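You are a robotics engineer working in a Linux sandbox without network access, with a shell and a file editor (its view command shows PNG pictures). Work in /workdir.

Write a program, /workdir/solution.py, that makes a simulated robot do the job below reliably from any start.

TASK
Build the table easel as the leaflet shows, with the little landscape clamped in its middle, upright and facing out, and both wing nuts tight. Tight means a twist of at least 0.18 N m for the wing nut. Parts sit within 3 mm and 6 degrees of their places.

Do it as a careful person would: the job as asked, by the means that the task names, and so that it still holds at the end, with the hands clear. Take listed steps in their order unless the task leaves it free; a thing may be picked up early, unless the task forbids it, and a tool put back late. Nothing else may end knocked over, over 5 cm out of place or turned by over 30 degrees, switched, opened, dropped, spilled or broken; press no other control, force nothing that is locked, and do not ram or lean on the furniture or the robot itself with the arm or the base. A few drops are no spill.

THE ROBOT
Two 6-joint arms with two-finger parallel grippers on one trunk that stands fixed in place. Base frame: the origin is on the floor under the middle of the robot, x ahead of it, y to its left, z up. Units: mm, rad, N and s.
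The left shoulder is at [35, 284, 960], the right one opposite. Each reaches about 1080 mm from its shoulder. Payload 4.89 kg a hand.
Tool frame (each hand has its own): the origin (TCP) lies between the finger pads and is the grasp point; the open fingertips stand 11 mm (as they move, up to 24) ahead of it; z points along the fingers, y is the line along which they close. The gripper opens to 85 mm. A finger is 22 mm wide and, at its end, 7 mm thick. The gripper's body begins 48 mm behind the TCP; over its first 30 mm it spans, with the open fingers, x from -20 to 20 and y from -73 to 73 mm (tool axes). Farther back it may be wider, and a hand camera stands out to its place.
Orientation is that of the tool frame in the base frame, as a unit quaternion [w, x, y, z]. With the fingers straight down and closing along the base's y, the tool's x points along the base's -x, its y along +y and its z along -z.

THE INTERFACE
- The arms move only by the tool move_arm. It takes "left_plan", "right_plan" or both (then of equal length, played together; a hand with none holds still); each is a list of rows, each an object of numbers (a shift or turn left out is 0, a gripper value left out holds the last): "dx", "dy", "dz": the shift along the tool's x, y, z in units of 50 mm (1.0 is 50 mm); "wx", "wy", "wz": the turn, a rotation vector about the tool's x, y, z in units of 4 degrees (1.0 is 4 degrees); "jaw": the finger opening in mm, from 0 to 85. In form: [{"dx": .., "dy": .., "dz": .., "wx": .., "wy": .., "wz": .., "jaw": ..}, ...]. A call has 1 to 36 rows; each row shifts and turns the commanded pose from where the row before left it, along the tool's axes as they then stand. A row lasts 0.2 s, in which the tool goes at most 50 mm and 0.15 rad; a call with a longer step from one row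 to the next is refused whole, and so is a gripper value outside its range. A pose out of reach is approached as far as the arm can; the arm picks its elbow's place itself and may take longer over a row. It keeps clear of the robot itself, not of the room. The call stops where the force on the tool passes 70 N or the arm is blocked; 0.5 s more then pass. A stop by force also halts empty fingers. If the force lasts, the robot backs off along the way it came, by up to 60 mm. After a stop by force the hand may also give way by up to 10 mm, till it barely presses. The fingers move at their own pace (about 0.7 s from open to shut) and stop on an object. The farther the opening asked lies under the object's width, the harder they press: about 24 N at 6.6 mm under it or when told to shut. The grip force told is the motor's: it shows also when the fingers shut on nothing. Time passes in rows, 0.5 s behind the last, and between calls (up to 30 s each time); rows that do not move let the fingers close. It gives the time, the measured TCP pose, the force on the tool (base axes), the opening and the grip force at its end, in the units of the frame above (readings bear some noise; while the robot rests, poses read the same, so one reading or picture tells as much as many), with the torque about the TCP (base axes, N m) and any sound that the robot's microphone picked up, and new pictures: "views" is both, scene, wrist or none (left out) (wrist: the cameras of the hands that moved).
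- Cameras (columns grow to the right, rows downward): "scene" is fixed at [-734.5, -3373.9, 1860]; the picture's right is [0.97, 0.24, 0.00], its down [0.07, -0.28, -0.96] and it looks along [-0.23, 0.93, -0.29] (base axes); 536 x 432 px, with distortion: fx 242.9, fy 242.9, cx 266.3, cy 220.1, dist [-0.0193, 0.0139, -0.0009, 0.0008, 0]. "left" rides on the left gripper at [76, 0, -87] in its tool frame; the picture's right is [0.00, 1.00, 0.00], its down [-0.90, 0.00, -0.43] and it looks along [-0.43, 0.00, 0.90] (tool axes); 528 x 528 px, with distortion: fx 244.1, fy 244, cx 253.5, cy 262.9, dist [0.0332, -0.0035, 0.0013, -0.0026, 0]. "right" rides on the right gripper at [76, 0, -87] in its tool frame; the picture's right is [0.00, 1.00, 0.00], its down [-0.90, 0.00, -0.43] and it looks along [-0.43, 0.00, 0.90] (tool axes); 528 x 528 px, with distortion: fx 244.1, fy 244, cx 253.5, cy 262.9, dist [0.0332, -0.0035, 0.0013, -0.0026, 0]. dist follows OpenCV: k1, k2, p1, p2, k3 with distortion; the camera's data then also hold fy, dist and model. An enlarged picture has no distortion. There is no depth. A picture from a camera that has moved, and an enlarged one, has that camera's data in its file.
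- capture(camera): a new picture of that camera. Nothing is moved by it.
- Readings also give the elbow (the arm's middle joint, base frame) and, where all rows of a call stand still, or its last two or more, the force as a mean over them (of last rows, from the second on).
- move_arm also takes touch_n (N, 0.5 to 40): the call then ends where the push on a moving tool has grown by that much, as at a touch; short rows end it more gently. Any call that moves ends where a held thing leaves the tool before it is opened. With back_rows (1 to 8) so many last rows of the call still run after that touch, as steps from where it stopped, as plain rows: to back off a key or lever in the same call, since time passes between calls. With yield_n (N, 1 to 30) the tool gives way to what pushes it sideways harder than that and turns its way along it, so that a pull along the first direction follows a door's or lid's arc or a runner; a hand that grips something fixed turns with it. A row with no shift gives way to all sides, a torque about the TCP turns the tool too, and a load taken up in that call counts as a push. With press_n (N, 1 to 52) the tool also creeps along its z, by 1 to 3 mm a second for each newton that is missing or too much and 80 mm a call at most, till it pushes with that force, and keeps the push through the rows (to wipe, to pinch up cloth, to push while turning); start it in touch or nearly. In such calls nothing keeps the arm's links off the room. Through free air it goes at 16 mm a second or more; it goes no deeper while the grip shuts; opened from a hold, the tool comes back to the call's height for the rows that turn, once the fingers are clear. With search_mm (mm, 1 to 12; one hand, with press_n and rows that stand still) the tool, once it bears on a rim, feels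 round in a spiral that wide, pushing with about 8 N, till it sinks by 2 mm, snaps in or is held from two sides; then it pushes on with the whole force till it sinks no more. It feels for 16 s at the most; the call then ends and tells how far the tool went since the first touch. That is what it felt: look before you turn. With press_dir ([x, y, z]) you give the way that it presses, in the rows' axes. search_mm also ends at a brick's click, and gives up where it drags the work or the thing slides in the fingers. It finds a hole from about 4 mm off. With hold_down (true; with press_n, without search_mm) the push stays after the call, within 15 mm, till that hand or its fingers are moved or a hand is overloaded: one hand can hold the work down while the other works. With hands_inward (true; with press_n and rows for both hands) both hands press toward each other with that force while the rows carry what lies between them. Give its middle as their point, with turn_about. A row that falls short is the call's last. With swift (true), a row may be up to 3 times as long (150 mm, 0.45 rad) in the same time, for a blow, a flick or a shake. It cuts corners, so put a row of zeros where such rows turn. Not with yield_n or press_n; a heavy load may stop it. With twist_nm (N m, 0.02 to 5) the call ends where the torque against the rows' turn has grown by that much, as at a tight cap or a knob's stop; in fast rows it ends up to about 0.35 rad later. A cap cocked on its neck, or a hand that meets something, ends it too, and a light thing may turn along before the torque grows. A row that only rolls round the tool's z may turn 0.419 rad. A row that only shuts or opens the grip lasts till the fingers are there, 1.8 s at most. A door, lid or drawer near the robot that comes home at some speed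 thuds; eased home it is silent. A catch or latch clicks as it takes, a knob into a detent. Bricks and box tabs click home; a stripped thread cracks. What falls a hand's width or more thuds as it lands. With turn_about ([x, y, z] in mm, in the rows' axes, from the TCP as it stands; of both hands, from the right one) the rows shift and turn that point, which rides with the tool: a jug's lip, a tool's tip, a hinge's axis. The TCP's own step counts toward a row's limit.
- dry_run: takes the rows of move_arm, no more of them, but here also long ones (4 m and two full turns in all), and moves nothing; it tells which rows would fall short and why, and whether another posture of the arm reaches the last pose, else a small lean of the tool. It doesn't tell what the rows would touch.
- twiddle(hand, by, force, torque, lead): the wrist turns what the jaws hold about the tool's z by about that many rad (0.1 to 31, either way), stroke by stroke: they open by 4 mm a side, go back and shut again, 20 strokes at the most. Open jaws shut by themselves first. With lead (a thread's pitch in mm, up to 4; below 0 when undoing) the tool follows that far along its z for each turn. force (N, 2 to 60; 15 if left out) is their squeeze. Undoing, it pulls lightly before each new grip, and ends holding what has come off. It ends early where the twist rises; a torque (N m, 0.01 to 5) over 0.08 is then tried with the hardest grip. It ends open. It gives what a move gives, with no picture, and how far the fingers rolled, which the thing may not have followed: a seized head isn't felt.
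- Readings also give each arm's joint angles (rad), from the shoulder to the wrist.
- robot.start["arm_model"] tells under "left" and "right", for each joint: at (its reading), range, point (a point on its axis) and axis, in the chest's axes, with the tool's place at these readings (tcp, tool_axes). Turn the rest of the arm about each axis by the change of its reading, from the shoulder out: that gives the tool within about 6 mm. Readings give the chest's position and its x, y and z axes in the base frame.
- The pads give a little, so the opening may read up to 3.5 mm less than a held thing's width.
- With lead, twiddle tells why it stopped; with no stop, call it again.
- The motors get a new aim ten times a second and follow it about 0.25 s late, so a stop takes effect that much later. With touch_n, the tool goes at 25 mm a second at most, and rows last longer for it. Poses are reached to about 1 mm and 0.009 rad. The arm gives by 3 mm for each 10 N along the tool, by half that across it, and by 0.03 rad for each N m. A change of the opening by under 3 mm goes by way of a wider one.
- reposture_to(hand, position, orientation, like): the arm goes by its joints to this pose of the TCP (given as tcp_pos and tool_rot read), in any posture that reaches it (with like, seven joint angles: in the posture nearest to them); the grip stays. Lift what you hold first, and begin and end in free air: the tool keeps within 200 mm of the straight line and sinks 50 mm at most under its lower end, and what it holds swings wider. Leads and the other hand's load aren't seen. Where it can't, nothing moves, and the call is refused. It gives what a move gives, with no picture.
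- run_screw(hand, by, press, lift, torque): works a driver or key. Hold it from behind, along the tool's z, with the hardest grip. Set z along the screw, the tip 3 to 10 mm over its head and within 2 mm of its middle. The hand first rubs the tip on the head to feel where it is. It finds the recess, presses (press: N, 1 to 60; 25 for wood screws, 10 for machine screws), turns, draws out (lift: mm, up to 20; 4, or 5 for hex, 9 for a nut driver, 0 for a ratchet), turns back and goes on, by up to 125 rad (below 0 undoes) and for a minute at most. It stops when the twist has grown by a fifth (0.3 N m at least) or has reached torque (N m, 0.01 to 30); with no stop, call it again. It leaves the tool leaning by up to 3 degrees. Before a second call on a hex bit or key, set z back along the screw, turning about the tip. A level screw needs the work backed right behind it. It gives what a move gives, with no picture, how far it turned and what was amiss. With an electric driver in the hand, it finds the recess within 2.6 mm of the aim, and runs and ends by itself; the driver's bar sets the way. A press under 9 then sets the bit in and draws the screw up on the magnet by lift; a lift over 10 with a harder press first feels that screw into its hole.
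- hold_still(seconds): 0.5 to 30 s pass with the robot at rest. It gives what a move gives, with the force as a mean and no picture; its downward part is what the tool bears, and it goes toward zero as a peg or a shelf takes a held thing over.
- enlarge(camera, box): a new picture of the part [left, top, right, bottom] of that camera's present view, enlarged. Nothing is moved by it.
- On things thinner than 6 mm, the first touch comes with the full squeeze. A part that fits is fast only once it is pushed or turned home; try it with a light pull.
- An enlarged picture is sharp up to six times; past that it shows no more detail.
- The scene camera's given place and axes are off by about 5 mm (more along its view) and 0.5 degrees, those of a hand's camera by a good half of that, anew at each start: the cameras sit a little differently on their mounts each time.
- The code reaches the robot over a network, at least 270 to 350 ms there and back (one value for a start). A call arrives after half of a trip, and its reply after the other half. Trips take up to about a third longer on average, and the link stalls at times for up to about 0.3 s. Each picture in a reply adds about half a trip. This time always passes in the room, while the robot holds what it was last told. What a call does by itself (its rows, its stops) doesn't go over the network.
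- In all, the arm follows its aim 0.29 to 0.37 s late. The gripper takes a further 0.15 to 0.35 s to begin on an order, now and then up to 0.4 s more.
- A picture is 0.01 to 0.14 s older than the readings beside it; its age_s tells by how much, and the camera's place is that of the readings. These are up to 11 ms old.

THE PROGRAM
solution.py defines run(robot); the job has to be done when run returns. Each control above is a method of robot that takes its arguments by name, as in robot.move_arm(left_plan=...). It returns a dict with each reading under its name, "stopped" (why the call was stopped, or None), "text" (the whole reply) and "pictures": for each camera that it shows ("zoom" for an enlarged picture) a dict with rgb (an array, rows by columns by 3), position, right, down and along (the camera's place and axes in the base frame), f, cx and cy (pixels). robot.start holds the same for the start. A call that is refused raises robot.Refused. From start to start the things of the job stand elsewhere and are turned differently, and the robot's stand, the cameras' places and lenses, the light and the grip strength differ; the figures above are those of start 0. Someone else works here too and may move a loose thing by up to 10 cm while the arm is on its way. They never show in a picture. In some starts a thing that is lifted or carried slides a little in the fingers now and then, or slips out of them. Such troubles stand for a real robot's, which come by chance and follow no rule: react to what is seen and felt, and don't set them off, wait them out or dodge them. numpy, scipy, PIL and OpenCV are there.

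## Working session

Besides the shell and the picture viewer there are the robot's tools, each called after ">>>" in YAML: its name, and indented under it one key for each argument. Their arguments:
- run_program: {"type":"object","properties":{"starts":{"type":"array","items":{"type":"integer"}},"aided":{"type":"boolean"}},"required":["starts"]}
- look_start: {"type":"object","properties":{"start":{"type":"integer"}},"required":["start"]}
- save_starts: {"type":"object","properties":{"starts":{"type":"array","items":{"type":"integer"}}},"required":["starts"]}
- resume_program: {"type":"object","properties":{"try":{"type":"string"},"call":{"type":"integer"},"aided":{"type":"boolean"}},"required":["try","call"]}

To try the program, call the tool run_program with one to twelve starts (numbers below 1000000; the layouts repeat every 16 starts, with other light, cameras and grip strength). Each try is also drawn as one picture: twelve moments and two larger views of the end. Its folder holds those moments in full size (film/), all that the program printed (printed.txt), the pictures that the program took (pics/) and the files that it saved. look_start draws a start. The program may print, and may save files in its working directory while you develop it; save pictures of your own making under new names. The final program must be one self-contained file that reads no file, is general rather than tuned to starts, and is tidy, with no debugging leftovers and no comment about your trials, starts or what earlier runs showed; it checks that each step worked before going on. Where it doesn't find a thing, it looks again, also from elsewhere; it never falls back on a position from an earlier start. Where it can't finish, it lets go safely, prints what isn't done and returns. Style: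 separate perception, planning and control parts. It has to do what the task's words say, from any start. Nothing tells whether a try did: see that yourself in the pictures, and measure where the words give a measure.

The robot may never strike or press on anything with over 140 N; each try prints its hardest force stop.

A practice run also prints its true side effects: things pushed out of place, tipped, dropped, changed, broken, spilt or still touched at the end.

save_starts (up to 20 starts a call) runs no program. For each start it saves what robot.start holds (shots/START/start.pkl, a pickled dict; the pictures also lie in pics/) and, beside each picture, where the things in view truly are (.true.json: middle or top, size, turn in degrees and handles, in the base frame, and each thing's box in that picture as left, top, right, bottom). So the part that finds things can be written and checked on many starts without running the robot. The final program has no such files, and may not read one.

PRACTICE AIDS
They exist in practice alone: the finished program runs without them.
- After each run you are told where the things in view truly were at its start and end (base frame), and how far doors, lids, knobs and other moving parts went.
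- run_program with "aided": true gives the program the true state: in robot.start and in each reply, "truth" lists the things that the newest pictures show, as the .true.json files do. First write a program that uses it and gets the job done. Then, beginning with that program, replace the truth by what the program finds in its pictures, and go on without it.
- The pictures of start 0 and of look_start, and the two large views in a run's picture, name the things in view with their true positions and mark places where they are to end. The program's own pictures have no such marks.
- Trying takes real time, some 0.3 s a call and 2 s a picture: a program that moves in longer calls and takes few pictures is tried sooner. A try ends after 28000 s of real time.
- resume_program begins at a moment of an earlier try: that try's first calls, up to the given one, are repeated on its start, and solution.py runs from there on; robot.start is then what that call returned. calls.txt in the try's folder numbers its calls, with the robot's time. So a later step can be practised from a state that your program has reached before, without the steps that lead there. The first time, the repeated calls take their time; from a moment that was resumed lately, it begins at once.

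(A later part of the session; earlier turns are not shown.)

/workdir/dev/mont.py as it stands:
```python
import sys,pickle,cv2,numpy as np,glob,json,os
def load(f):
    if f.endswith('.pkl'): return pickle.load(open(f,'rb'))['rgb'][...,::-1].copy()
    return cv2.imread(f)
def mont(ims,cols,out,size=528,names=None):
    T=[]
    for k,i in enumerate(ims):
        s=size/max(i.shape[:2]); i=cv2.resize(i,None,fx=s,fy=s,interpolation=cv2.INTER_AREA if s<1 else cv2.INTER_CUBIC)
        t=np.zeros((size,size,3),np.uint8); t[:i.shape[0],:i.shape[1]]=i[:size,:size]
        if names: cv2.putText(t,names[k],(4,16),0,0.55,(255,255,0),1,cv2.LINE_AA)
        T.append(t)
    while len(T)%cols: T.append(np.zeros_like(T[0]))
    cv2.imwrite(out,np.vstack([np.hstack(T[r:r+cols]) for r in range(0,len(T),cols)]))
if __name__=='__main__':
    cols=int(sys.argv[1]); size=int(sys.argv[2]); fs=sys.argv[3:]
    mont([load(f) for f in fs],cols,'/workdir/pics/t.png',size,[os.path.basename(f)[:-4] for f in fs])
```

```bash
cd /workdir && cat dev/lib.py; ls runs/050_start209 | head -40; ls runs/050_start209/film; sed -n 1,12p runs/050_start209/log.txt | cut -c1-250
```

```text
import sys, glob, json, pickle, time
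sys.path.insert(0,'/workdir/dev')
from mont import mont
for f in sorted(glob.glob('/workdir/src/*.py')): exec(compile(open(f).read(),f,'exec'))
np.set_printoptions(precision=2,suppress=True,linewidth=160)
def truth_of(s):
    th={}
    for c in ['left','right','scene']:
        for t in json.load(open(f'/workdir/shots/{s%16}/pics/000_{c}.true.json'))['things']: th[(t['name'],tuple(t['centre']))]=t
    return list(th.values())
def draw(shape,pose,view,blockers=(),im=None):
    im=np.asarray(view.lens['rgb'])[...,::-1].copy() if im is None else im
    e=Edges(shape,pose,view,blockers)
    if len(e.points)==0: return im
    o,s=e.match(1.5)
    for p,oo,ss in zip(e.pixels,o,s):
        cv2.circle(im,tuple(np.rint(p*16).astype(int)),14,(0,255,0) if abs(oo)<1.8*e.slack and ss>.2 else (0,0,255),-1,cv2.LINE_AA,4)
    return im
def load_survey(s):
    d=pickle.load(open(f'/workdir/data/s{s}.pkl','rb')); st=d['start']; side=d['main']
    m=Mount(pose_from_axes(st['arm_model'][side]['tool_axes'],st[side+'_tcp_pos']),st['pictures'][side])
    return d,m,[View(p,m,85) for p in d['wide']],[View(p,m,85) for p in d['zoom']]
def load_fits(run):
    F=pickle.load(open(f'/workdir/runs/{run}/fits.pkl','rb')); cache={}
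    for f in F:
        vs=[]
        for lens,given,corr,col,op in f['views']:
            if id(lens) not in cache:
                m=Mount.__new__(Mount); m.given,m.correction,m.table_colour,m.lens=given,corr,col,lens
                cache[id(lens)]=View(lens,m,op)
            vs.append(cache[id(lens)])
        f['views']=vs; f['shape']=SHAPES[f['kind']]; f['blockers']=[(SHAPES[k],p) for k,p in f['blockers']]
    return F
class FakeRobot: pass
def offline_state(f):
    st = pickle.load(open(f, 'rb')); robot=FakeRobot(); robot.start = st['start']; b = Builder(robot); sc = b.scene
    vars(sc).update(st['scene']); b.rig.centre = st['centre']; b.rig.parked = [b.rig.planners[i] for i in st['parked']]
    for t, d in zip(sc.things, st['things']): vars(t).update(d)
    for p, d in zip(b.rig.planners, st['hands']):
        vars(p.hand).update(d['hand']); p.hand.hold = Grip(*p.hand.hold) if isinstance(p.hand.hold,tuple) else None; vars(p.hand.mount).update(d['mount']); p.hand.load = None if d['load'] is None else sc.things[d['load']]
    return b
from PIL import Image
def run_views(run, b, lo=1, hi=10**6, zoom=False):
    out=[]
    for f in sorted(glob.glob(f'/workdir/runs/{run}/pics/*.png')):
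        n,cam=f.split('/')[-1][:-4].split('_')[:2]
        if not lo<=int(n)<=hi or cam not in ('left','right'): continue
        j=json.load(open(f[:-4]+'.json')); j['rgb']=np.array(Image.open(f).convert('RGB'))
        hand=b.rig.planners[cam=='right'].hand
        j={**hand.mount.lens, **j}
        v=View(j,hand.mount,85); v.n=int(n); out.append(v)
    return out
def pics_by_call(run):
    calls=[int(l.split()[0]) for l in open(f'/workdir/runs/{run}/calls.txt') if l.split() and l.split()[-1] in ('capture','enlarge')]
    fs=[f for f in sorted(glob.glob(f'/workdir/runs/{run}/pics/*.png'),key=lambda f:int(f.split('/')[-1].split('_')[0])) if not f.split('/')[-1].startswith('000')]
    return dict(zip(calls,fs[-len(calls):])) if len(fs)>=len(calls) else dict(zip(calls[-len(fs):],fs))
def view_of(f,hand,opening):
    j=json.load(open(f[:-4]+'.json')); j['rgb']=np.array(Image.open(f).convert('RGB'))
    return View(j if 'zoom' in f else {**hand.mount.lens,**j},hand.mount,opening)
def last_state(run): return sorted(glob.glob(f'/workdir/runs/{run}/state_*.pkl'),key=lambda f:int(f.split('_')[-1][:-4]))[-1]
def replay_survey(run, find=True):
    """Builder + wide views of a run's survey, from its saved pictures."""
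    s=int(run.split('start')[1]); robot=FakeRobot(); robot.start=pickle.load(open(f'/workdir/shots/{s%16}/start.pkl','rb'))
    for c in ('left','right'):
        j=json.load(open(f'/workdir/runs/{run}/pics/000_{c}.json')); robot.start['pictures'][c].update({k:j[k] for k in ('f','fy','cx','cy','dist') if k in j})
    b=Builder(robot); sc=b.scene; pl=b.rig.surveyor(); P=list(pics_by_call(run).items())
    iz=[i for i,(n,f) in enumerate(P) if 'zoom' in f]; z=[iz[0]]
    while len(z)<5 and z[-1]+2 in iz: z.append(z[-1]+2)
    V=lambda i:view_of(P[i][1],pl.hand,85)
    views=[V(i) for i in range(z[0]-1)]; level=table_height(views[:2],b.rig.centre-280*UP); centre=np.r_[b.rig.centre[:2],level]
    pl.hand.mount.table_colour=None
    b.looker.find_base(views,centre)
    b.looker.look_around_base=lambda p:([V(i-1) for i in z],[V(i) for i in z])
    views+=b.looker.calibrate(pl); sc.table=sc.base.pose[2,3]
    more=[V(i) for i in range(z[-1]+1,iz[len(z)])]
    if find: sc.find([t for t in sc.things if t is not sc.holder and t.kind!='nut'],views,centre,560)
    return b,views,more,centre
def drops(pattern='043'):
    for f in sorted(glob.glob(f'/workdir/runs/{pattern}*/drop.pkl')):
        run=f.split('/')[-2]; d=pickle.load(open(f,'rb')); b=offline_state(last_state(run)); hand=b.rig.planners[d['side']=='right'].hand
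        yield run,b,d,[View(l,hand.mount,d['opening']) for l in d['first']],[View(l,hand.mount,d['opening']) for l in d['more']]
def grid(ims,cols,size):
    ims=[cv2.resize(i,(size,size),interpolation=cv2.INTER_AREA) for i in ims]; ims+=[0*ims[0]]*(-len(ims)%cols)
    cv2.imwrite('/workdir/pics/t.png',np.vstack([np.hstack(ims[i:i+cols]) for i in range(0,len(ims),cols)]))
calls.txt
film
film.png
log.txt
ov_031_0.jpg
ov_038_0.jpg
ov_038_1.jpg
ov_046_0.jpg
ov_048_0.jpg
ov_056_0.jpg
ov_056_1.jpg
ov_064_0.jpg
ov_067_0.jpg
ov_074_0.jpg
ov_074_1.jpg
ov_082_0.jpg
ov_102_0.jpg
ov_109_0.jpg
ov_109_1.jpg
ov_116_0.jpg
ov_121_0.jpg
ov_128_0.jpg
ov_128_1.jpg
ov_135_0.jpg
ov_138_0.jpg
ov_146_0.jpg
ov_146_1.jpg
ov_153_0.jpg
ov_158_0.jpg
ov_166_0.jpg
ov_166_1.jpg
ov_217_0.jpg
ov_225_0.jpg
ov_225_1.jpg
pics
printed.txt
solution.py
state_118.pkl
state_135.pkl
state_153.pkl
00_0s.png
01_28s.png
02_53s.png
03_113s.png
04_146s.png
05_186s.png
06_240s.png
07_306s.png
08_381s.png
09_502s.png
10_626s.png
11_746s.png
  #1 t4 move_arm {'right_plan': 16}  tcp [ 348.  -424.2 1396.7] F [-0.2 -0.2 -0.7] T [ 1. -3.  2.] gap 85.0  
  #2 t7 move_arm {'left_plan': 11}  tcp [ 587.5   42.7 1088.8] F [-0.2  0.3  0.3] T [2. 0. 1.] gap 85.2  
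  #4 t10 move_arm {'left_plan': 6}  tcp [ 511.1  -36.  1088.6] F [ 0.8 -0.6  1.3] T [ 2. -4.  1.] gap 85.2  
  #6 t18 move_arm {'left_plan': 23}  tcp [ 664.3  216.6 1084.7] F [-0.2  0.1  0.6] T [-1. -3.  1.] gap 85.2  
  #8 t22 move_arm {'left_plan': 17}  tcp [ 717.1    0.9 1082.2] F [ 0.4 -0.2 -0.4] T [ 0.  0. -2.] gap 85.2  
  #10 t28 move_arm {'left_plan': 18}  tcp [ 661.2 -132.9 1085.5] F [ 0.   0.1 -0.4] T [1. 2. 0.] gap 85.2  
  #12 t33 move_arm {'left_plan': 18}  tcp [ 447.6    1.8 1082.7] F [ 0.1  0.  -0.2] T [-4.  1.  0.] gap 85.2  
< find_base cpu 4 
  #14 t40 move_arm {'left_plan': 9}  tcp [ 663.9   27.7 1044.4] F [ 0.   0.4 -0.2] T [-2.  5.  1.] gap 85.2  
     EXTRA {'2.59 times; it has an f, cx and cy of its own': ''}
  #17 t46 move_arm {'left_plan': 23}  tcp [ 670.5   22.  1048.2] F [ 1.  -0.1  0.9] T [-2. -2. -3.] gap 85.2  
     EXTRA {'2.95 times; it has an f, cx and cy of its own': ''}
```

```bash
cd /workdir && cat src/j_job.py src/i_nuts.py; ls runs/050_start209/state*
```

```text
# ======================================================================================
# Control, part 4: the steps of the job.
# ======================================================================================

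ORDER = ("upright", "ledge", "canvas", "clamp", "rail", "nut")
BEARS_ON = {"upright": (), "ledge": ("upright",), "canvas": ("ledge",), "clamp": ("upright", "canvas"),
            "rail": ("upright", "clamp"), "nut": ("rail",)}
NUDGES = ((0, 0), (0, 0), (0, -1), (1, 0), (0, 1), (-1, 0))    # mm along the seat's x and y, try after try
SEATED = 2.8    # mm over its seat at which a part counts as down
STAYS = {"upright": 18.0, "ledge": math.inf, "clamp": math.inf}    # and up to which it stays in if it is let go


class Builder:
    """Takes the parts up and mounts them, in the leaflet's order."""

    ROUNDS = 14      # carries allowed for one part
    SETBACKS = 5     # and how many of them may go wrong

    def __init__(self, robot):
        self.rig = Rig(robot)
        self.scene = self.rig.scene
        self.looker = Looker(self.rig)
        self.chooser = Chooser(self.scene, self.rig.planners)
        self.faults = []

    def holder(self):
        """The planner of the hand that holds a part, or None."""
        return next((planner for planner in self.rig.planners if planner.hand.load), None)

    def approach(self, thing, carry):
        """Bring the open hand to stand before the thing. Returns whether it still lies as was planned for."""
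        planner, grip = carry.planner, carry.grip
        self.rig.go(planner, thing.pose @ grip.tip @ grip.pose @ shift(z=-STANDOFF), grip.opening)
        return (self.looker.check_loose(planner, thing)
                and self.chooser.pick_cost(planner, thing, thing.pose, grip) < math.inf)

    def grasp(self, thing, hand, grip):
        """Close the hand on the thing before which it stands."""
        tool, before, rise = thing.pose @ grip.tip @ grip.pose, hand.aim, dip(thing, grip)
        hand.line(between(before, tool, 9.0, 180)[1])
        reached = hand.feel(tool, 5.0, 4.0) < 4.0
        if reached:
            hand.grip(0.0)
            if rise > 1.0:
                hand.line(raised(hand.aim, rise), 6.0)
        least = HUB / 2 if thing.kind == "nut" and not grip.mounts else grip.width - 4.5
        if not reached or not least < hand.opening < grip.width + 2.0:
            hand.grip(grip.opening)
            hand.line(before, 8.0)
            raise Trouble(f"the fingers missed the {thing.kind}")
        along = (inv(hand.tool) @ raised(thing.pose @ grip.tip, rise) - inv(grip.pose))[:3, 3]
        hand.load, hand.hold = thing, grip._replace(pose=grip.pose @ shift(-along[0], 0, -along[2]), width=hand.opening)
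        thing.pose = thing.seat = None
        self.scene.holder_empty |= thing is self.scene.canvas

    def release(self, planner):
        """Open the hand and take it off its part."""
        hand, thing = planner.hand, planner.hand.load
        thing.pose, hand.load = hand.tool @ hand.held, None
        hand.grip(hand.hold.opening)
        hand.line(self.chooser.retreat(planner, thing, hand.aim, hand.hold.opening)[1], 8.0)

    def fetch(self, kind):
        """Take up the next part of a kind. Returns what to do with it, or None if things lie otherwise by now."""
        for thing in self.scene.of_kind(kind):
            if thing.pose is None:
                self.looker.relocate(self.rig.surveyor(), thing, self.scene.base.middle)
                return None
        thing, carry = self.chooser.next_carry(kind)
        if carry is None:
            self.looker.relocate(self.rig.surveyor(), thing, thing.middle)
            raise Trouble(f"no hand can get at the {kind}")
        hand = carry.planner.hand
        if not hand.calibrated:
            self.looker.calibrate(carry.planner)
        if not self.approach(thing, carry):
            return None
        self.grasp(thing, hand, carry.grip)
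        if kind == "canvas" and carry.seat is None:
            thing.rest = nearest_rest(kind, carry.goal)
        hand.line(raised(hand.aim, LIFT), 8.0)
        return carry

    def set_down(self, carry):
        """Put the held part on the table."""
        planner, hand = carry.planner, carry.planner.hand
        thing, hold = hand.load, hand.hold
        self.rig.go(planner, raised(carry.goal, LIFT) @ hold.pose)
        seen = self.looker.fit_load(hand, [hand.picture()]) > 0.5
        if not seen:
            hand.hold = hold
        if hand.feel(raised(carry.goal, 5) @ hand.hold.pose, 3.0, 5.0) > 2.5 and seen:
            self.scene.shunned.append(carry.goal[:3, 3])
            hand.line(raised(carry.goal, LIFT) @ hand.hold.pose, 8.0)
            raise Trouble(f"something lies where the {thing.kind} was to be put")
        hand.feel(raised(carry.goal, -8) @ hand.hold.pose, 2.5, 1.0)
        self.release(planner)
        self.scene.put(thing, settled(thing.kind, carry.goal, self.scene.table))
        self.looker.check_loose(planner, thing)

    def sight(self, planner, seat):
        """Look at the held part and at where it is to go. Returns the pose that it should end in."""
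        hand, kind = planner.hand, planner.hand.load.kind
        entry = raised(self.scene.base.pose @ seat, ENTRY[kind])
        views, corners = [hand.picture()], hand.load.shape.corners
        held, low = apply(hand.tool @ hand.held, corners), corners[:, 2] <= LEDGE_TOP
        in_view = views[0].shows(held) & (corners[:, 2] <= CANVAS_TOP)
        views.append(hand.close_up(np.vstack([held[low | in_view], apply(entry, corners[low])]), 25.0))
        if self.looker.fit_load(hand, views) < 0.4:
            raise Askew(f"the {kind} does not sit in the fingers as it should")
        if self.looker.fit_easel(hand, views, BEARS_ON[kind]) < 0.35:
            self.looker.relocate_easel()
            raise Trouble("the easel was not where it had been")
        goal = self.scene.seat_pose(kind, seat, views[0].eye)
        return self.looker.fit_stud(hand, goal, views[1:]) if kind == "nut" else goal

    def enter(self, hand, tools):
        """Feel the held part through these tool poses, from the first on. Returns whether it went in."""
        if hand.load.kind not in ("upright", "canvas"):
            return hand.follow(through(tools, 1.1, 2.0)[1:], touch_n=3.0) and hand.force[2] < 3
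        deeper = 4.0 - hand.feel(raised(tools[1], -4.0), 2.0, 0.7)
        tools = [hand.aim] + [raised(tool, -deeper) for tool in tools[2:]]
        return hand.follow(through(tools, 2.5, 2.0), touch_n=10.0) and hand.force[2] < 3

    def lower(self, hand, goal):
        """Take a part that has entered down to its seat. Returns how far over it the part bears on something."""
        for nudge in NUDGES:
            tool = goal @ shift(*nudge) @ hand.hold.pose
            if hand.tool[2, 3] > tool[2, 3] + 7:
                hand.feel(raised(tool, 4), 8.0, 3.0)
            if hand.tool[2, 3] < tool[2, 3] + 7:
                hand.feel(raised(tool, -5), 5.0, 1.0)
            height = hand.tool[2, 3] - tool[2, 3]
            if height < -SEATED and not hand.stopped:
                height = math.inf
            if height < SEATED:
                break
            if hand.load.kind != "upright":
                self.looker.fit_load(hand, [hand.picture()])
            hand.line(raised(goal, (hand.tool @ hand.held)[2, 3] - goal[2, 3] + 3) @ hand.hold.pose, 3.0, 2.0)
        return height

    def withdraw(self, hand, goal):
        """Draw a part straight up off the easel. Returns False, with the part pushed back, if the easel clings to it."""
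        tool = goal @ hand.hold.pose
        depth = ENTRY[hand.load.kind] + tool[2, 3] - hand.tool[2, 3]
        clear = raised(hand.aim, max(depth, 0) + HOVER[hand.load.kind])
        drawn = hand.line(clear, 5.0) if depth < 5 else hand.feel(clear, 4.0, 3.0) < 3
        if drawn and hand.rest()[2] > -3.0:
            return True
        hand.feel(raised(tool, -5), 12.0, 2.0)
        return False

    def insert(self, carry):
        """Bring the held part into its seat, or else back to where it is clear of the easel."""
        planner, hand, seat = carry.planner, carry.planner.hand, carry.seat
        kind = hand.load.kind
        stages = entry_stages(kind, seat)
        self.rig.go(planner, self.scene.base.pose @ seat @ stages[0] @ hand.hold.pose)
        for nudge in np.multiply(NUDGES, 2 if kind in SLIDERS else 1):
            goal = self.sight(planner, seat)
            tools = [goal @ shift(*nudge) @ stage @ hand.hold.pose for stage in stages]
            hand.line(tools[1], 10.0)
            if kind == "nut":
                wrench = Wrench(hand, goal @ shift(*nudge))
                if wrench.catch():
                    return self.fasten(hand, wrench, seat)
            elif (self.enter(hand, tools[1:]) and self.lower(hand, goal) < STAYS.get(kind, SEATED)
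                  or not self.withdraw(hand, goal)):
                return self.leave(planner, goal, seat)
            hand.line(tools[0], 6.0, 3.0)
        raise Trouble(f"the {kind} does not go in")

    def leave(self, planner, goal, seat):
        """Let go of a part in its seat and see how it sits there; grip it again and put it right if need be."""
        hand, part, grip = planner.hand, planner.hand.load, planner.hand.hold
        for tries_left in (2, 1, 0):
            self.release(planner)
            part.pose, part.seat = goal, seat
            off = self.looker.fit_mounted(hand, part)
            if off is None:
                part.seat = None
                return self.looker.relocate(planner, part, goal[:3, 3])
            if off[2] < 2.0 and (part.kind != "canvas" or abs(off[0]) < 1.5):
                return None
            if not tries_left:
                return self.faults.append(f"the {part.kind} does not sit quite in its place")
            goal = self.scene.seat_pose(part.kind, seat, goal[:3, 3])
            self.grasp(part, hand, grip)
            if part.kind == "canvas":
                hand.line(raised(hand.aim, 3.0))
                hand.line(raised(goal, max(off[2], 0) + 3.0) @ hand.hold.pose, 3.0)
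            self.lower(hand, goal)

    def fasten(self, hand, wrench, seat):
        """Tighten a nut that has caught, and take the hand off it."""
        nut, hand.load = hand.load, None
        try:
            wrench.tighten()
        finally:
            hand.grip(wrench.OPEN)
            hand.line(raised(hand.aim, STANDOFF), 8.0)
        nut.pose, nut.seat = wrench.seat @ turn("z", -wrench.angle), seat
        if wrench.height > 3.0:
            self.faults.append("a nut has jammed above the rail")

    def recover(self, planner):
        """Find the part that has slipped out of a hand."""
        hand = planner.hand
        thing, hand.load = hand.load, None
        hand.grip(hand.hold.opening)
        self.looker.relocate(planner, thing, (hand.tool @ hand.held)[:3, 3])

    def advance(self, kind, may_mount):
        """One carry of a part of this kind: into a seat, or to a better place on the table."""
        try:
            carry = self.chooser.onward(self.holder(), may_mount) if self.holder() else self.fetch(kind)
            if carry and carry.seat is None:
                self.set_down(carry)
            elif carry:
                self.insert(carry)
            if carry and kind == "canvas":
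                self.looker.check_facing(carry.planner)
        except Slipped as trouble:
            print(trouble)
            self.recover(self.holder())

    def mount(self, kind):
        """Bring one more part of a kind into a free seat."""
        open_seats, setbacks, may_mount = len(self.scene.open_seats(kind)), 0, True
        for _ in range(self.ROUNDS):
            try:
                self.advance(kind, may_mount)
            except Trouble as trouble:
                print(trouble)
                setbacks += 1
                may_mount = setbacks % 2 == 1 and not isinstance(trouble, Askew)
            if len(self.scene.open_seats(kind)) < open_seats:
                return
            if setbacks > self.SETBACKS:
                break
        raise Trouble(f"the {kind} could not be mounted")

    def build(self):
        self.looker.survey()
        self.scene.face_out()
        for kind in ORDER:
            while self.scene.open_seats(kind):
                self.mount(kind)

    def put_away(self):
        """Take what is still held to a free place on the table."""
        if self.holder():
            self.advance(self.holder().hand.load.kind, False)

    def let_go(self):
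        """Lower what is still held straight down, till it touches, and open the hand."""
        planner = self.holder()
        if planner:
            hand = planner.hand
            hand.feel(raised(hand.aim, self.scene.table - hand.tool[2, 3]), 3.0, 5.0)
            self.release(planner)

    def park(self):
        for planner in self.rig.planners:
            self.rig.park(planner)


def run(robot):
    builder = Builder(robot)
    for step in builder.build, builder.put_away, builder.put_away, builder.let_go, builder.park:
        try:
            step()
        except (Trouble, robot.Refused) as trouble:
            print(trouble)
    faults = builder.faults + [f"{kind} not mounted" for kind in ORDER for _ in builder.scene.open_seats(kind)]
    print("Not done: " + "; ".join(faults) if faults else "The easel is built.")


# ======================================================================================
# Control, part 3: turning a wing nut onto its stud.
# ======================================================================================

class Wrench:
    """A hand that points straight down over a stud and turns the nut on it by the hub."""

    OPEN = 54.0        # mm, for the fingers to pass round the wings
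    CLEAR = 4.0        # mm from the fingertips down to the nut's foot
    CAUGHT = 5.5       # mm from the nut's foot down to the rail, once the thread has caught
    PRESS = 3.0        # mm by which the hand bears down, so that the easel does not turn along
    RUNNING, TIGHT, ENOUGH = 0.12, 0.24, 0.36    # N m, with room over the 0.18 asked for the noise of the readings

    def __init__(self, hand, seat):
        self.hand, self.seat = hand, seat
        self.axis = seat @ hand.hold.pose    # the tool's pose at the start of its roll, were the nut down
        self.angle, self.height = 0.0, self.CAUGHT

    def roll(self, angle, height, step, jaw=None, **options):
        """Roll to an angle, clockwise from above, and to a height over the axis. Returns whether it got there."""
        hand, centre = self.hand, raised(self.axis, height)
        offset = pose_twist(inv(centre @ turn("z", self.angle)) @ hand.aim)
        poses = [centre @ turn("z", self.angle + (angle - self.angle) * k) @ twist_pose(offset * (1 - k))
                 for k in np.linspace(0, 1, max(1, math.ceil(abs(angle - self.angle) / step)) + 1)]
        done = hand.follow(poses if jaw else poses[1:], jaw, **options)
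        midway = (self.angle + angle) / 2
        self.angle = angle if done else midway + (heading(inv(self.axis) @ hand.aim) - midway + 180) % 360 - 180
        return done

    def tap(self):
        """Come down on the stud. Returns the tool's height at the touch."""
        self.hand.line(raised(self.axis, ENTRY["nut"] + 4))
        self.hand.feel(raised(self.axis, ENTRY["nut"] - 6), 2.0, 1.0)
        return self.hand.tool[2, 3]

    def seek(self, tip):
        """Tap around in a spiral. Returns whether the nut came down lower than it does on the stud's tip."""
        centre = self.axis
        for k in range(1, 13):
            self.hand.line(raised(self.hand.aim, 3.0))
            self.axis = centre @ shift(*apply(turn("z", 137.5 * k), (0.8 * math.sqrt(k), 0, 0)))
            if tip - 3.3 < self.tap() < tip - 0.8:
                return True
        return False

    def catch(self):
        """Start the nut on its thread, feeling around for the stud if need be. Returns whether it has caught."""
        slack = self.hand.rest(1.0)[2]
        tip = self.tap()
        return self.start(slack) or self.seek(tip) and self.start(slack)

    def start(self, slack):
        """Turn the nut on the stud. Returns whether it then holds against a light pull."""
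        hand = self.hand
        self.roll(STROKE, hand.tool[2, 3] - self.axis[2, 3] - 2.0, 15.0)
        self.roll(STROKE, hand.tool[2, 3] - self.axis[2, 3] + 3.0, 15.0)
        if slack - hand.rest(1.0)[2] > 2.0:
            self.roll(STROKE, self.CAUGHT, 15.0)
            return True
        self.roll(STROKE, ENTRY["nut"] + 5, 20.0)
        self.roll(0, ENTRY["nut"] + 5, 20.0)
        return False

    def make_room(self):
        """Near the end of the wrist's roll, go back by half a turn and grip anew."""
        if self.angle > STROKE - 40:
            self.roll(self.angle - 180, self.height, 22.5, self.OPEN)
            if not HUB - 3.5 < self.hand.grip(0.0) < HUB + 8:
                raise Trouble("the nut is not on its stud")

    def run_down(self):
        """Turn on to the end of the roll, slowly near the rail. Returns whether the twist rose on the way."""
        self.make_room()
        start, near = self.angle, self.height < 1.2
        done = self.roll(STROKE, max(self.height - THREAD_PITCH / 2, 0), 8.0 if near else 20.0, twist_nm=0.2)
        self.height = max(self.height - THREAD_PITCH * (self.angle - start) / 360, 0)
        return not done

    def draw_tight(self):
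        """Turn on in small steps while the twist grows. Returns the twist at the end."""
        twists = [0.0]
        for _ in range(8):
            self.make_room()
            self.roll(self.angle + 5, self.height - self.PRESS, 2.5)
            twists.append(self.hand.torque[2])
            if twists[-1] < self.RUNNING or len(twists) > 2 and twists[-1] > self.ENOUGH:
                break
        return np.mean(twists[-2:])

    def tighten(self):
        """Run a nut that has caught down its stud, and draw it tight."""
        self.axis[:3, 3] = self.seat[:3, 3] + (self.CLEAR + fingertip_reach(HUB)) * UP
        if not any(self.run_down() and self.draw_tight() > self.TIGHT for _ in range(26)):
            raise Trouble("the nut does not get tight")
runs/050_start209/state_118.pkl
runs/050_start209/state_135.pkl
runs/050_start209/state_153.pkl
runs/050_start209/state_213.pkl
runs/050_start209/state_274.pkl
runs/050_start209/state_28.pkl
runs/050_start209/state_46.pkl
runs/050_start209/state_64.pkl
runs/050_start209/state_82.pkl
```

View /workdir/runs/050_start209/film/05_186s.png

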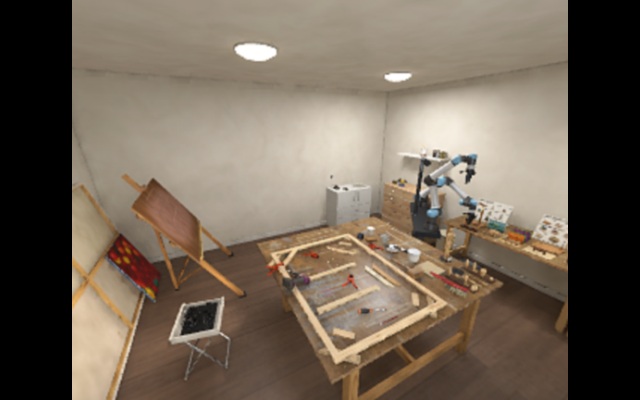

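```bash
cd /workdir && cat dev/hook.py; sed -n 60,110p runs/050_start209/log.txt | cut -c1-220
```

```text
# ---------------- dev hook ----------------
import pickle, json, time, os, traceback
np.set_printoptions(precision=1, suppress=True, linewidth=170)
CFG = json.load(open('/workdir/dev/cfg.json'))
LOG = open('log.txt', 'w')
def log(*a):
    LOG.write(' '.join(map(str, a)) + '\n'); LOG.flush()
class Spy:
    def __init__(self, robot):
        self.r, self.n, self.start, self.Refused, self.truth, self.t = robot, 0, robot.start, robot.Refused, {}, 0
    def __getattr__(self, name):
        def call(**kw):
            if DROP['at'] is not None and name == 'move_arm':
                key = [k for k in kw if k.endswith('plan')][0]; rows = kw[key]
                if 'touch_n' in kw: DROP['at'] = None
                elif len(rows) >= DROP['at']:
                    at, DROP['at'] = DROP['at'], None; DROP['left'] -= 1; log('DROPPING at row', at)
                    rows = rows[:at + 1]; rows[max(at - 3, 0)]['jaw'] = 23.0
                    call(**{key: rows}); call(**{key: [{}] * 3}); reply = call(**{key: [{'jaw': 0.0}]})
                    return dict(reply, stopped='the held thing left the tool')
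                else: DROP['at'] -= len(rows)
            reply = getattr(self.r, name)(**kw); self.n += 1
            side = 'left' if 'left_plan' in kw or kw.get('camera') == 'left' else 'right'
            if name == 'hold_still': side = getattr(self, 'side', 'right')
            self.side = side
            o = {k: (len(v) if k.endswith('plan') else v) for k, v in kw.items()}
            jaws = [r['jaw'] for k, v in kw.items() if k.endswith('plan') for r in v if 'jaw' in r]
            g = lambda k: np.array(reply.get(side + '_' + k, np.nan))
            self.t = reply.get('t', self.t)
            if name not in ("capture","enlarge"): log(f'  #{self.n} t{self.t:.0f} {name} {o} {jaws or ""} tcp', g('tcp_pos'), 'F', g('ft_force'), 'T', g('ft_torque') * 100, 'gap', g('finger_gap'), (reply['stopped'] or '').replace('the force on the tool changed by as much as was asked; the commanded pose now lies on the row\'s line, as far along as the tool got','TOUCH').replace('the torque grew by the amount asked; the commanded pose is now the measured one','TWIST'), ' '.join(l for l in reply['text'].split('\n') if 'sound' in l.lower() or 'heard' in l.lower()))
            x = {k: v for k, v in reply.items() if k not in self.start and 'allow' not in k and 'mean force' not in k and k not in ('taken', 'truth') and 'as was asked' not in str(v) and 'amount asked' not in str(v) and k != 'heard'}
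            if x: log('     EXTRA', x)
            if reply.get('truth'): self.truth = reply['truth']
            return reply
        return call
DROP = dict(at=None, left=CFG.get('drops', 0))
SPY = None; BUILDER = None
if CFG.get('until'): ORDER = ORDER[:ORDER.index(CFG['until']) + 1]
NAMES = {'base': 'easel base', 'upright': 'easel upright', 'ledge': 'dark easel ledge', 'canvas': 'little landscape', 'clamp': 'pale easel clamp', 'rail': 'head rail', 'nut': 'wing nut', 'leaflet': 'leaflet'}
def peek(hand, *kinds):
    hand.picture()
    for t in SPY.truth:
        if t['name'] in [NAMES[k] for k in kinds] and (t['name'] != 'wing nut' or np.linalg.norm(t['centre'] - hand.tool[:3, 3]) < 60): log('      truth', t['name'].split()[-1], t['centre'], 'yaw', t['yaw'], 'tilt', t['tilt'], 'foot', t['foot_top_z'][0])
def kind_of(shape): return next(k for k, v in SHAPES.items() if v is shape)
_fit = fit_pose; FITS = []; QUIET = [0]
def fit_pose(shape, guess, views, freedom, blockers=(), search=True):
    pose = _fit(shape, guess, views, freedom, blockers, search)
    if not QUIET[0]:
        k = kind_of(shape); mid = apply(pose, (shape.low + shape.high) / 2)
        T = [t for t in SPY.truth if t['name'] == NAMES.get(k)]
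        t = min(T, key=lambda t: np.linalg.norm(t['centre'] - mid)) if T else None
        log(f'    fit {k} moved', pose_twist(inv(guess) @ pose) * [1, 1, 1, 57.3, 57.3, 57.3], 'agree %.2f' % agreement(shape, pose, views, blockers), *(('vs truth', mid - t['centre'], 'yaw %.1f' % ((heading(pose) - t['yaw'] + 90) % 180 - 90), 'tilt %.1f/%s' % (lean(pose), t['tilt'])) if t else ()))
        for i, v in enumerate(views):
            if not hasattr(v, 'im'): v.im = np.asarray(v.lens['rgb'])[..., ::-1].copy(); v.name = 'ov/%03d_%d.jpg' % (SPY.n, i)
            e = Edges(shape, pose, v, blockers)
            if len(e.points):
                for p, o, s in zip(e.pixels, *e.match(1.5)):
                    cv2.circle(v.im, tuple(np.rint(p * 16).astype(int)), 12, (0, 255, 0) if abs(o) < 1.8 * e.slack and s > .2 else (0, 0, 255), -1, cv2.LINE_AA, 4)
            cv2.imwrite(v.name.replace('/', '_'), v.im)
        if CFG.get('keep'):
            FITS.append(dict(n=SPY.n, kind=k, guess=guess, pose=pose, freedom=freedom, search=search, blockers=[(kind_of(s), p) for s, p in blockers], truth=t,
                             views=[(v.lens, v.mount.given, v.mount.correction, v.mount.table_colour, v.opening) for v in views]))
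    return pose
def wrap(cls, name, quiet=False, show=lambda r: ''):
    f = getattr(cls, name)
    def g(*a, **k):
        t0 = time.process_time(); QUIET[0] += quiet
        if not quiet and QUIET[0] == 0: log(f'> {name}', *[x.kind for x in a if isinstance(x, Thing)], *[x for x in a if isinstance(x, str)])
        try: r = f(*a, **k)
        finally: QUIET[0] -= quiet
        if quiet and QUIET[0] == 0: log(f'< {name} cpu {time.process_time() - t0:.0f}', show(r))
        return r
    setattr(cls, name, g)
def show_carry(r):
    thing, c = r
    return c and f'{thing.kind} {c.planner.hand.side} cost {c.cost:.1f} slant {pose_slant(thing.pose @ c.grip.tip @ c.grip.pose):.0f} open {c.grip.opening} lean {lean(thing.pose):.0f} ' + ('RELAY %s lean %.0f' % (c.goal[:3, 3], lean(c.goal)) if c.seat is None else '')
wrap(Looker, 'find_base', True); wrap(Looker, 'calibrate', True); wrap(Scene, 'find', True, lambda r: [t.kind for t in r]); wrap(Chooser, 'next_carry', True, show_carry)
for n, f in list(vars(Builder).items()):
    if callable(f) and n not in ('__init__', 'holder', 'build', 'fetch', 'advance'): wrap(Builder, n)
wrap(Scene, 'suspects', True, lambda r: [(round(float(l), 2), apply(p, (0, 0, 0)), round(lean(p))) for l, p in r[:3]]); wrap(Scene, 'turn_canvas', True, str); wrap(Looker, 'relocate'); wrap(Looker, 'relocate_easel')
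_vinit = View.__init__
def vinit(self, picture, mount, opening): _vinit(self, picture, mount, opening); self.opening = opening
View.__init__ = vinit
def save_state(b):
    sc = b.scene
    st = dict(scene={k: getattr(sc, k) for k in ('headroom', 'table', 'clutter', 'patch', 'holder_empty', 'wall')}, things=[{k: v for k, v in vars(t).items() if k != 'shape'} for t in sc.things], centre=b.rig.centre,
              parked=[b.rig.planners.index(p) for p in b.rig.parked],
              hands=[dict(hand={k: (v and tuple(v) if k == 'hold' else v) for k, v in vars(p.hand).items() if k not in ('robot', 'arm', 'mount', 'load')}, mount=vars(p.hand.mount), load=p.hand.load and sc.things.index(p.hand.load)) for p in b.rig.planners],
              start={k: v for k, v in SPY.start.items()})
    try: pickle.dump(st, open('state_%d.pkl' % SPY.n, 'wb')); log('STATE', SPY.n)
    except Exception as e: log('NOSTATE', e)
def load_state(robot, f):
    st = pickle.load(open(f, 'rb')); now = robot.start; robot.start = st['start']; b = Builder(robot); sc = b.scene
    vars(sc).update(st['scene']); b.rig.centre = st['centre']; b.rig.parked = [b.rig.planners[i] for i in st['parked']]
    for t, d in zip(sc.things, st['things']): vars(t).update(d)
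    for p, d in zip(b.rig.planners, st['hands']):
        vars(p.hand).update(d['hand']); p.hand.hold = p.hand.hold and Grip(*p.hand.hold); 't' in now and p.hand.take_readings(now); vars(p.hand.mount).update(d['mount']); p.hand.load = None if d['load'] is None else sc.things[d['load']]
    robot.n = int(f.split('_')[-1][:-4]); b.looker.survey = lambda: None; sc.face_out = lambda: None
    return b
_mount = Builder.mount
def mount(self, *a):
    save_state(self); return _mount(self, *a)
Builder.mount = mount
def after(cls, name, fn):
    f = getattr(cls, name)
    def g(*a, **k):
        r = f(*a, **k); fn(r, *a); return r
    setattr(cls, name, g)
after(Looker, 'fit_mounted', lambda r, s, hand, part: (log('   OFF', part.kind, r), [log('      truth', t['name'].split()[-1], t['centre'], 'yaw', t['yaw'], 'tilt', t['tilt'], 'foot', t['foot_top_z'][0]) for t in SPY.truth if t['name'] in (NAMES['base'], NAMES[part.kind])]))
after(Wrench, 'draw_tight', lambda r, s: log('   TWIST %.2f height %.1f' % (r, s.height)))
after(Scene, 'put', lambda r, s, th, pose: QUIET[0] and log('    put', th.kind, th.middle, 'yaw %.0f lean %.0f' % (heading(pose), lean(pose))))
RND = np.random.default_rng()
def arm_drop(r, s, thing, hand, grip):
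    if thing.kind == 'canvas' and DROP['left'] > 0 and hand.hold.width > 0:
        u = RND.random(); DROP['at'] = int(RND.integers(5, 7) if u < 0.25 else RND.integers(12, 20) if u < 0.65 else RND.integers(20, 34))
after(Builder, 'grasp', arm_drop)
if CFG.get('bias'):
    _sight = Builder.sight; BIAS = RND.choice([-1, 1], 2) * CFG['bias']
    def sight(self, planner, seat):
        goal = _sight(self, planner, seat)
        if planner.hand.load.kind != 'canvas': return goal
        log('BIAS', BIAS); return goal @ shift(y=BIAS[0]) @ turn('z', BIAS[1])
    Builder.sight = sight
_rec = Builder.recover
def recover(self, planner):
    peek(planner.hand, planner.hand.load.kind); return _rec(self, planner)
Builder.recover = recover
_print = print
def print(*a):
    log('PRINT', *a); _print(*a)
_run = run
def run(robot):
    global SPY, Builder
    SPY = Spy(robot); t0 = time.time()
    b = load_state(SPY, CFG['state']) if CFG.get('state') else Builder(SPY)
    try:
        if CFG.get('script'): exec(open(CFG['script']).read(), dict(globals(), b=b, robot=SPY))
        else: Builder = lambda robot: b; _run(SPY)
    except Exception: log(traceback.format_exc()[-900:]); print(traceback.format_exc().split('\n')[-2])
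    save_state(b)
    if FITS: pickle.dump(FITS, open('fits.pkl', 'wb'))
    print('calls', SPY.n, 'cpu', round(time.process_time()), 'real', round(time.time() - t0))
    fit base moved [-0.2 -0.6  0.1  0.   0.  -0.3] agree 0.95 vs truth [ 1.1 -0.3  1.5] yaw 0.1 tilt 0.0/0
    fit upright moved [-0.  -0.1  0.1  0.3  0.   0. ] agree 0.88 vs truth [1.  0.1 1.4] yaw 0.1 tilt 0.3/0
    fit upright moved [-0.1 -0.   0.5  0.2  0.1 -0. ] agree 0.91 vs truth [ 0.8 -0.   1.8] yaw 0.1 tilt 0.2/0
    fit upright moved [-0.2 -0.   0.7  0.1  0.1  0. ] agree 0.90 vs truth [ 0.7 -0.2  2. ] yaw 0.1 tilt 0.2/0
   OFF upright [0.  0.1 0.1]
      truth base [666.0, 28.0, 741.0] yaw -50.0 tilt 0 foot 720.0
      truth upright [521.0, 99.0, 727.0] yaw -44.0 tilt 90 foot 720.0
      truth upright [702.0, -14.0, 859.0] yaw -50.0 tilt 0 foot 726.0
STATE 46
> mount upright
< next_carry cpu 1 upright left cost 4.4 slant 35 open 36 lean 90 
> approach upright
  #47 t138 move_arm {'left_plan': 19}  tcp [515.4  92.7 785.3] F [-0.2 -0.3  0.2] T [-3.  0. -1.] gap 36.2  
     EXTRA {'1.39 times; it has an f, cx and cy of its own': ''}
    fit upright moved [ 0.1 -0.   0.5  0.  -0.1 -0. ] agree 0.71 vs truth [1.8 1.  0.9] yaw -0.1 tilt 90.0/90
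> grasp upright
  #49 t140 move_arm {'left_plan': 1}  tcp [512.   89.5 777.2] F [-0.2 -0.4 -0.3] T [-2.  0.  0.] gap 36.2  
  #50 t142 move_arm {'left_plan': 9, 'touch_n': 5.0}  tcp [498.3  75.6 747.9] F [-0.9 -0.5  0.6] T [ 0.  3. -2.] gap 36.2  
  #51 t144 move_arm {'left_plan': 1} [0.0] tcp [498.3  75.6 748.1] F [ 0.7  0.4 -0.4] T [ 3. -1. -3.] gap 20.1  
  #52 t146 move_arm {'left_plan': 6}  tcp [498.6  75.7 787.3] F [ 0.2  0.6 -0.9] T [-2. -1.  0.] gap 20.1  
> insert
  #53 t155 move_arm {'left_plan': 36}  tcp [640.6 111.8 946.8] F [ 0.  -0.5 -0.7] T [ 1. -1.  3.] gap 20.1  
  #54 t158 move_arm {'left_plan': 14}  tcp [628.6  81.4 879.8] F [ 0.  -0.6 -0.4] T [ 0. -1. -4.] gap 20.1  
> sight
     EXTRA {'4.45 times; it has an f, cx and cy of its own': ''}
    fit upright moved [ 0.2  3.9 -1.2  1.8 -0.   0. ] agree 0.82 vs truth [7.3 5.3 2.3] yaw 0.4 tilt 15.5/20
    fit upright moved [ 0.2  6.8  0.4  4.5 -0.   0. ] agree 0.88 vs truth [4.4 3.1 2.9] yaw 0.4 tilt 17.8/20
    fit upright moved [0.2 7.4 0.5 6.8 0.  0. ] agree 0.88 vs truth [1.  0.  1.5] yaw 0.4 tilt 19.9/20
    fit base moved [-0.4  0.7 -0.1  0.   0.   0.1] agree 0.95 vs truth [1.3 0.5 1.4] yaw 0.2 tilt 0.0/0
  #57 t161 move_arm {'left_plan': 2}  tcp [633.8  84.2 867.3] F [ 0.1 -0.3 -0.1] T [ 1. -1. -3.] gap 20.1  
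> enter
  #58 t163 move_arm {'left_plan': 13, 'touch_n': 2.0}  tcp [632.6  84.  863.2] F [ 0.  -0.3  0.8] T [-3.  3. -1.] gap 20.1 stopped in row 7 (left hand): TOUCH 
  #59 t168 move_arm {'left_plan': 19, 'touch_n': 10.0}  tcp [648.6  86.3 848.4] F [-1.1  0.3  0. ] T [ 2. 14.  3.] gap 20.1  
> lower
  #60 t171 move_arm {'left_plan': 8, 'touch_n': 8.0}  tcp [650.7  86.9 826. ] F [-1.2 -0.1  0.2] T [-9. 12. -3.] gap 20.1  
     EXTRA {'the left forearm leant on something, up to 6 N': ''}
  #61 t173 move_arm {'left_plan': 9, 'touch_n': 5.0}  tcp [651.   86.3 824.4] F [-0.4 -0.1  0.8] T [-1.  1. -6.] gap 20.1 stopped in row 6 (left hand): TOUCH 
> leave
> release
  #62 t174 move_arm {'left_plan': 1} [36.0] tcp [651.   86.3 824.4] F [ 0.3 -0.4  0.9] T [0. 1. 0.] gap 35.9  
  #63 t177 move_arm {'left_plan': 6}  tcp [681.  112.7 845.1] F [ 0.5  0.1 -0.6] T [ 0.  4. -1.] gap 35.9  
    fit base moved [ 0.   0.2  0.1  0.   0.  -0.1] agree 0.80 vs truth [0.5 0.6 1.5] yaw 0.1 tilt 0.0/0
    fit base moved [ 0.   0.2  0.1  0.   0.  -0.2] agree 0.81 vs truth [0.5 0.6 1.5] yaw 0.0 tilt 0.0/0
    fit upright moved [-0. -0.  0.  0. -0.  0.] agree 0.69 vs truth [1.  0.7 1.3] yaw 0.1 tilt 0.1/0
    fit upright moved [-0.1 -0.   0.3  0.1 -0.   0. ] agree 0.70 vs truth [0.9 0.7 1.5] yaw 0.1 tilt 0.1/0
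    fit upright moved [-0.1 -0.   0.6  0.  -0.   0. ] agree 0.61 vs truth [1.  0.7 1.8] yaw 0.1 tilt 0.1/0
   OFF upright [-0. -0.  0.]
      truth base [667.0, 28.0, 741.0] yaw -50.0 tilt 0 foot 720.0
      truth upright [631.0, 70.0, 859.0] yaw 130.0 tilt 0 foot 726.0
      truth upright [702.0, -14.0, 859.0] yaw -50.0 tilt 0 foot 726.0
STATE 64
```

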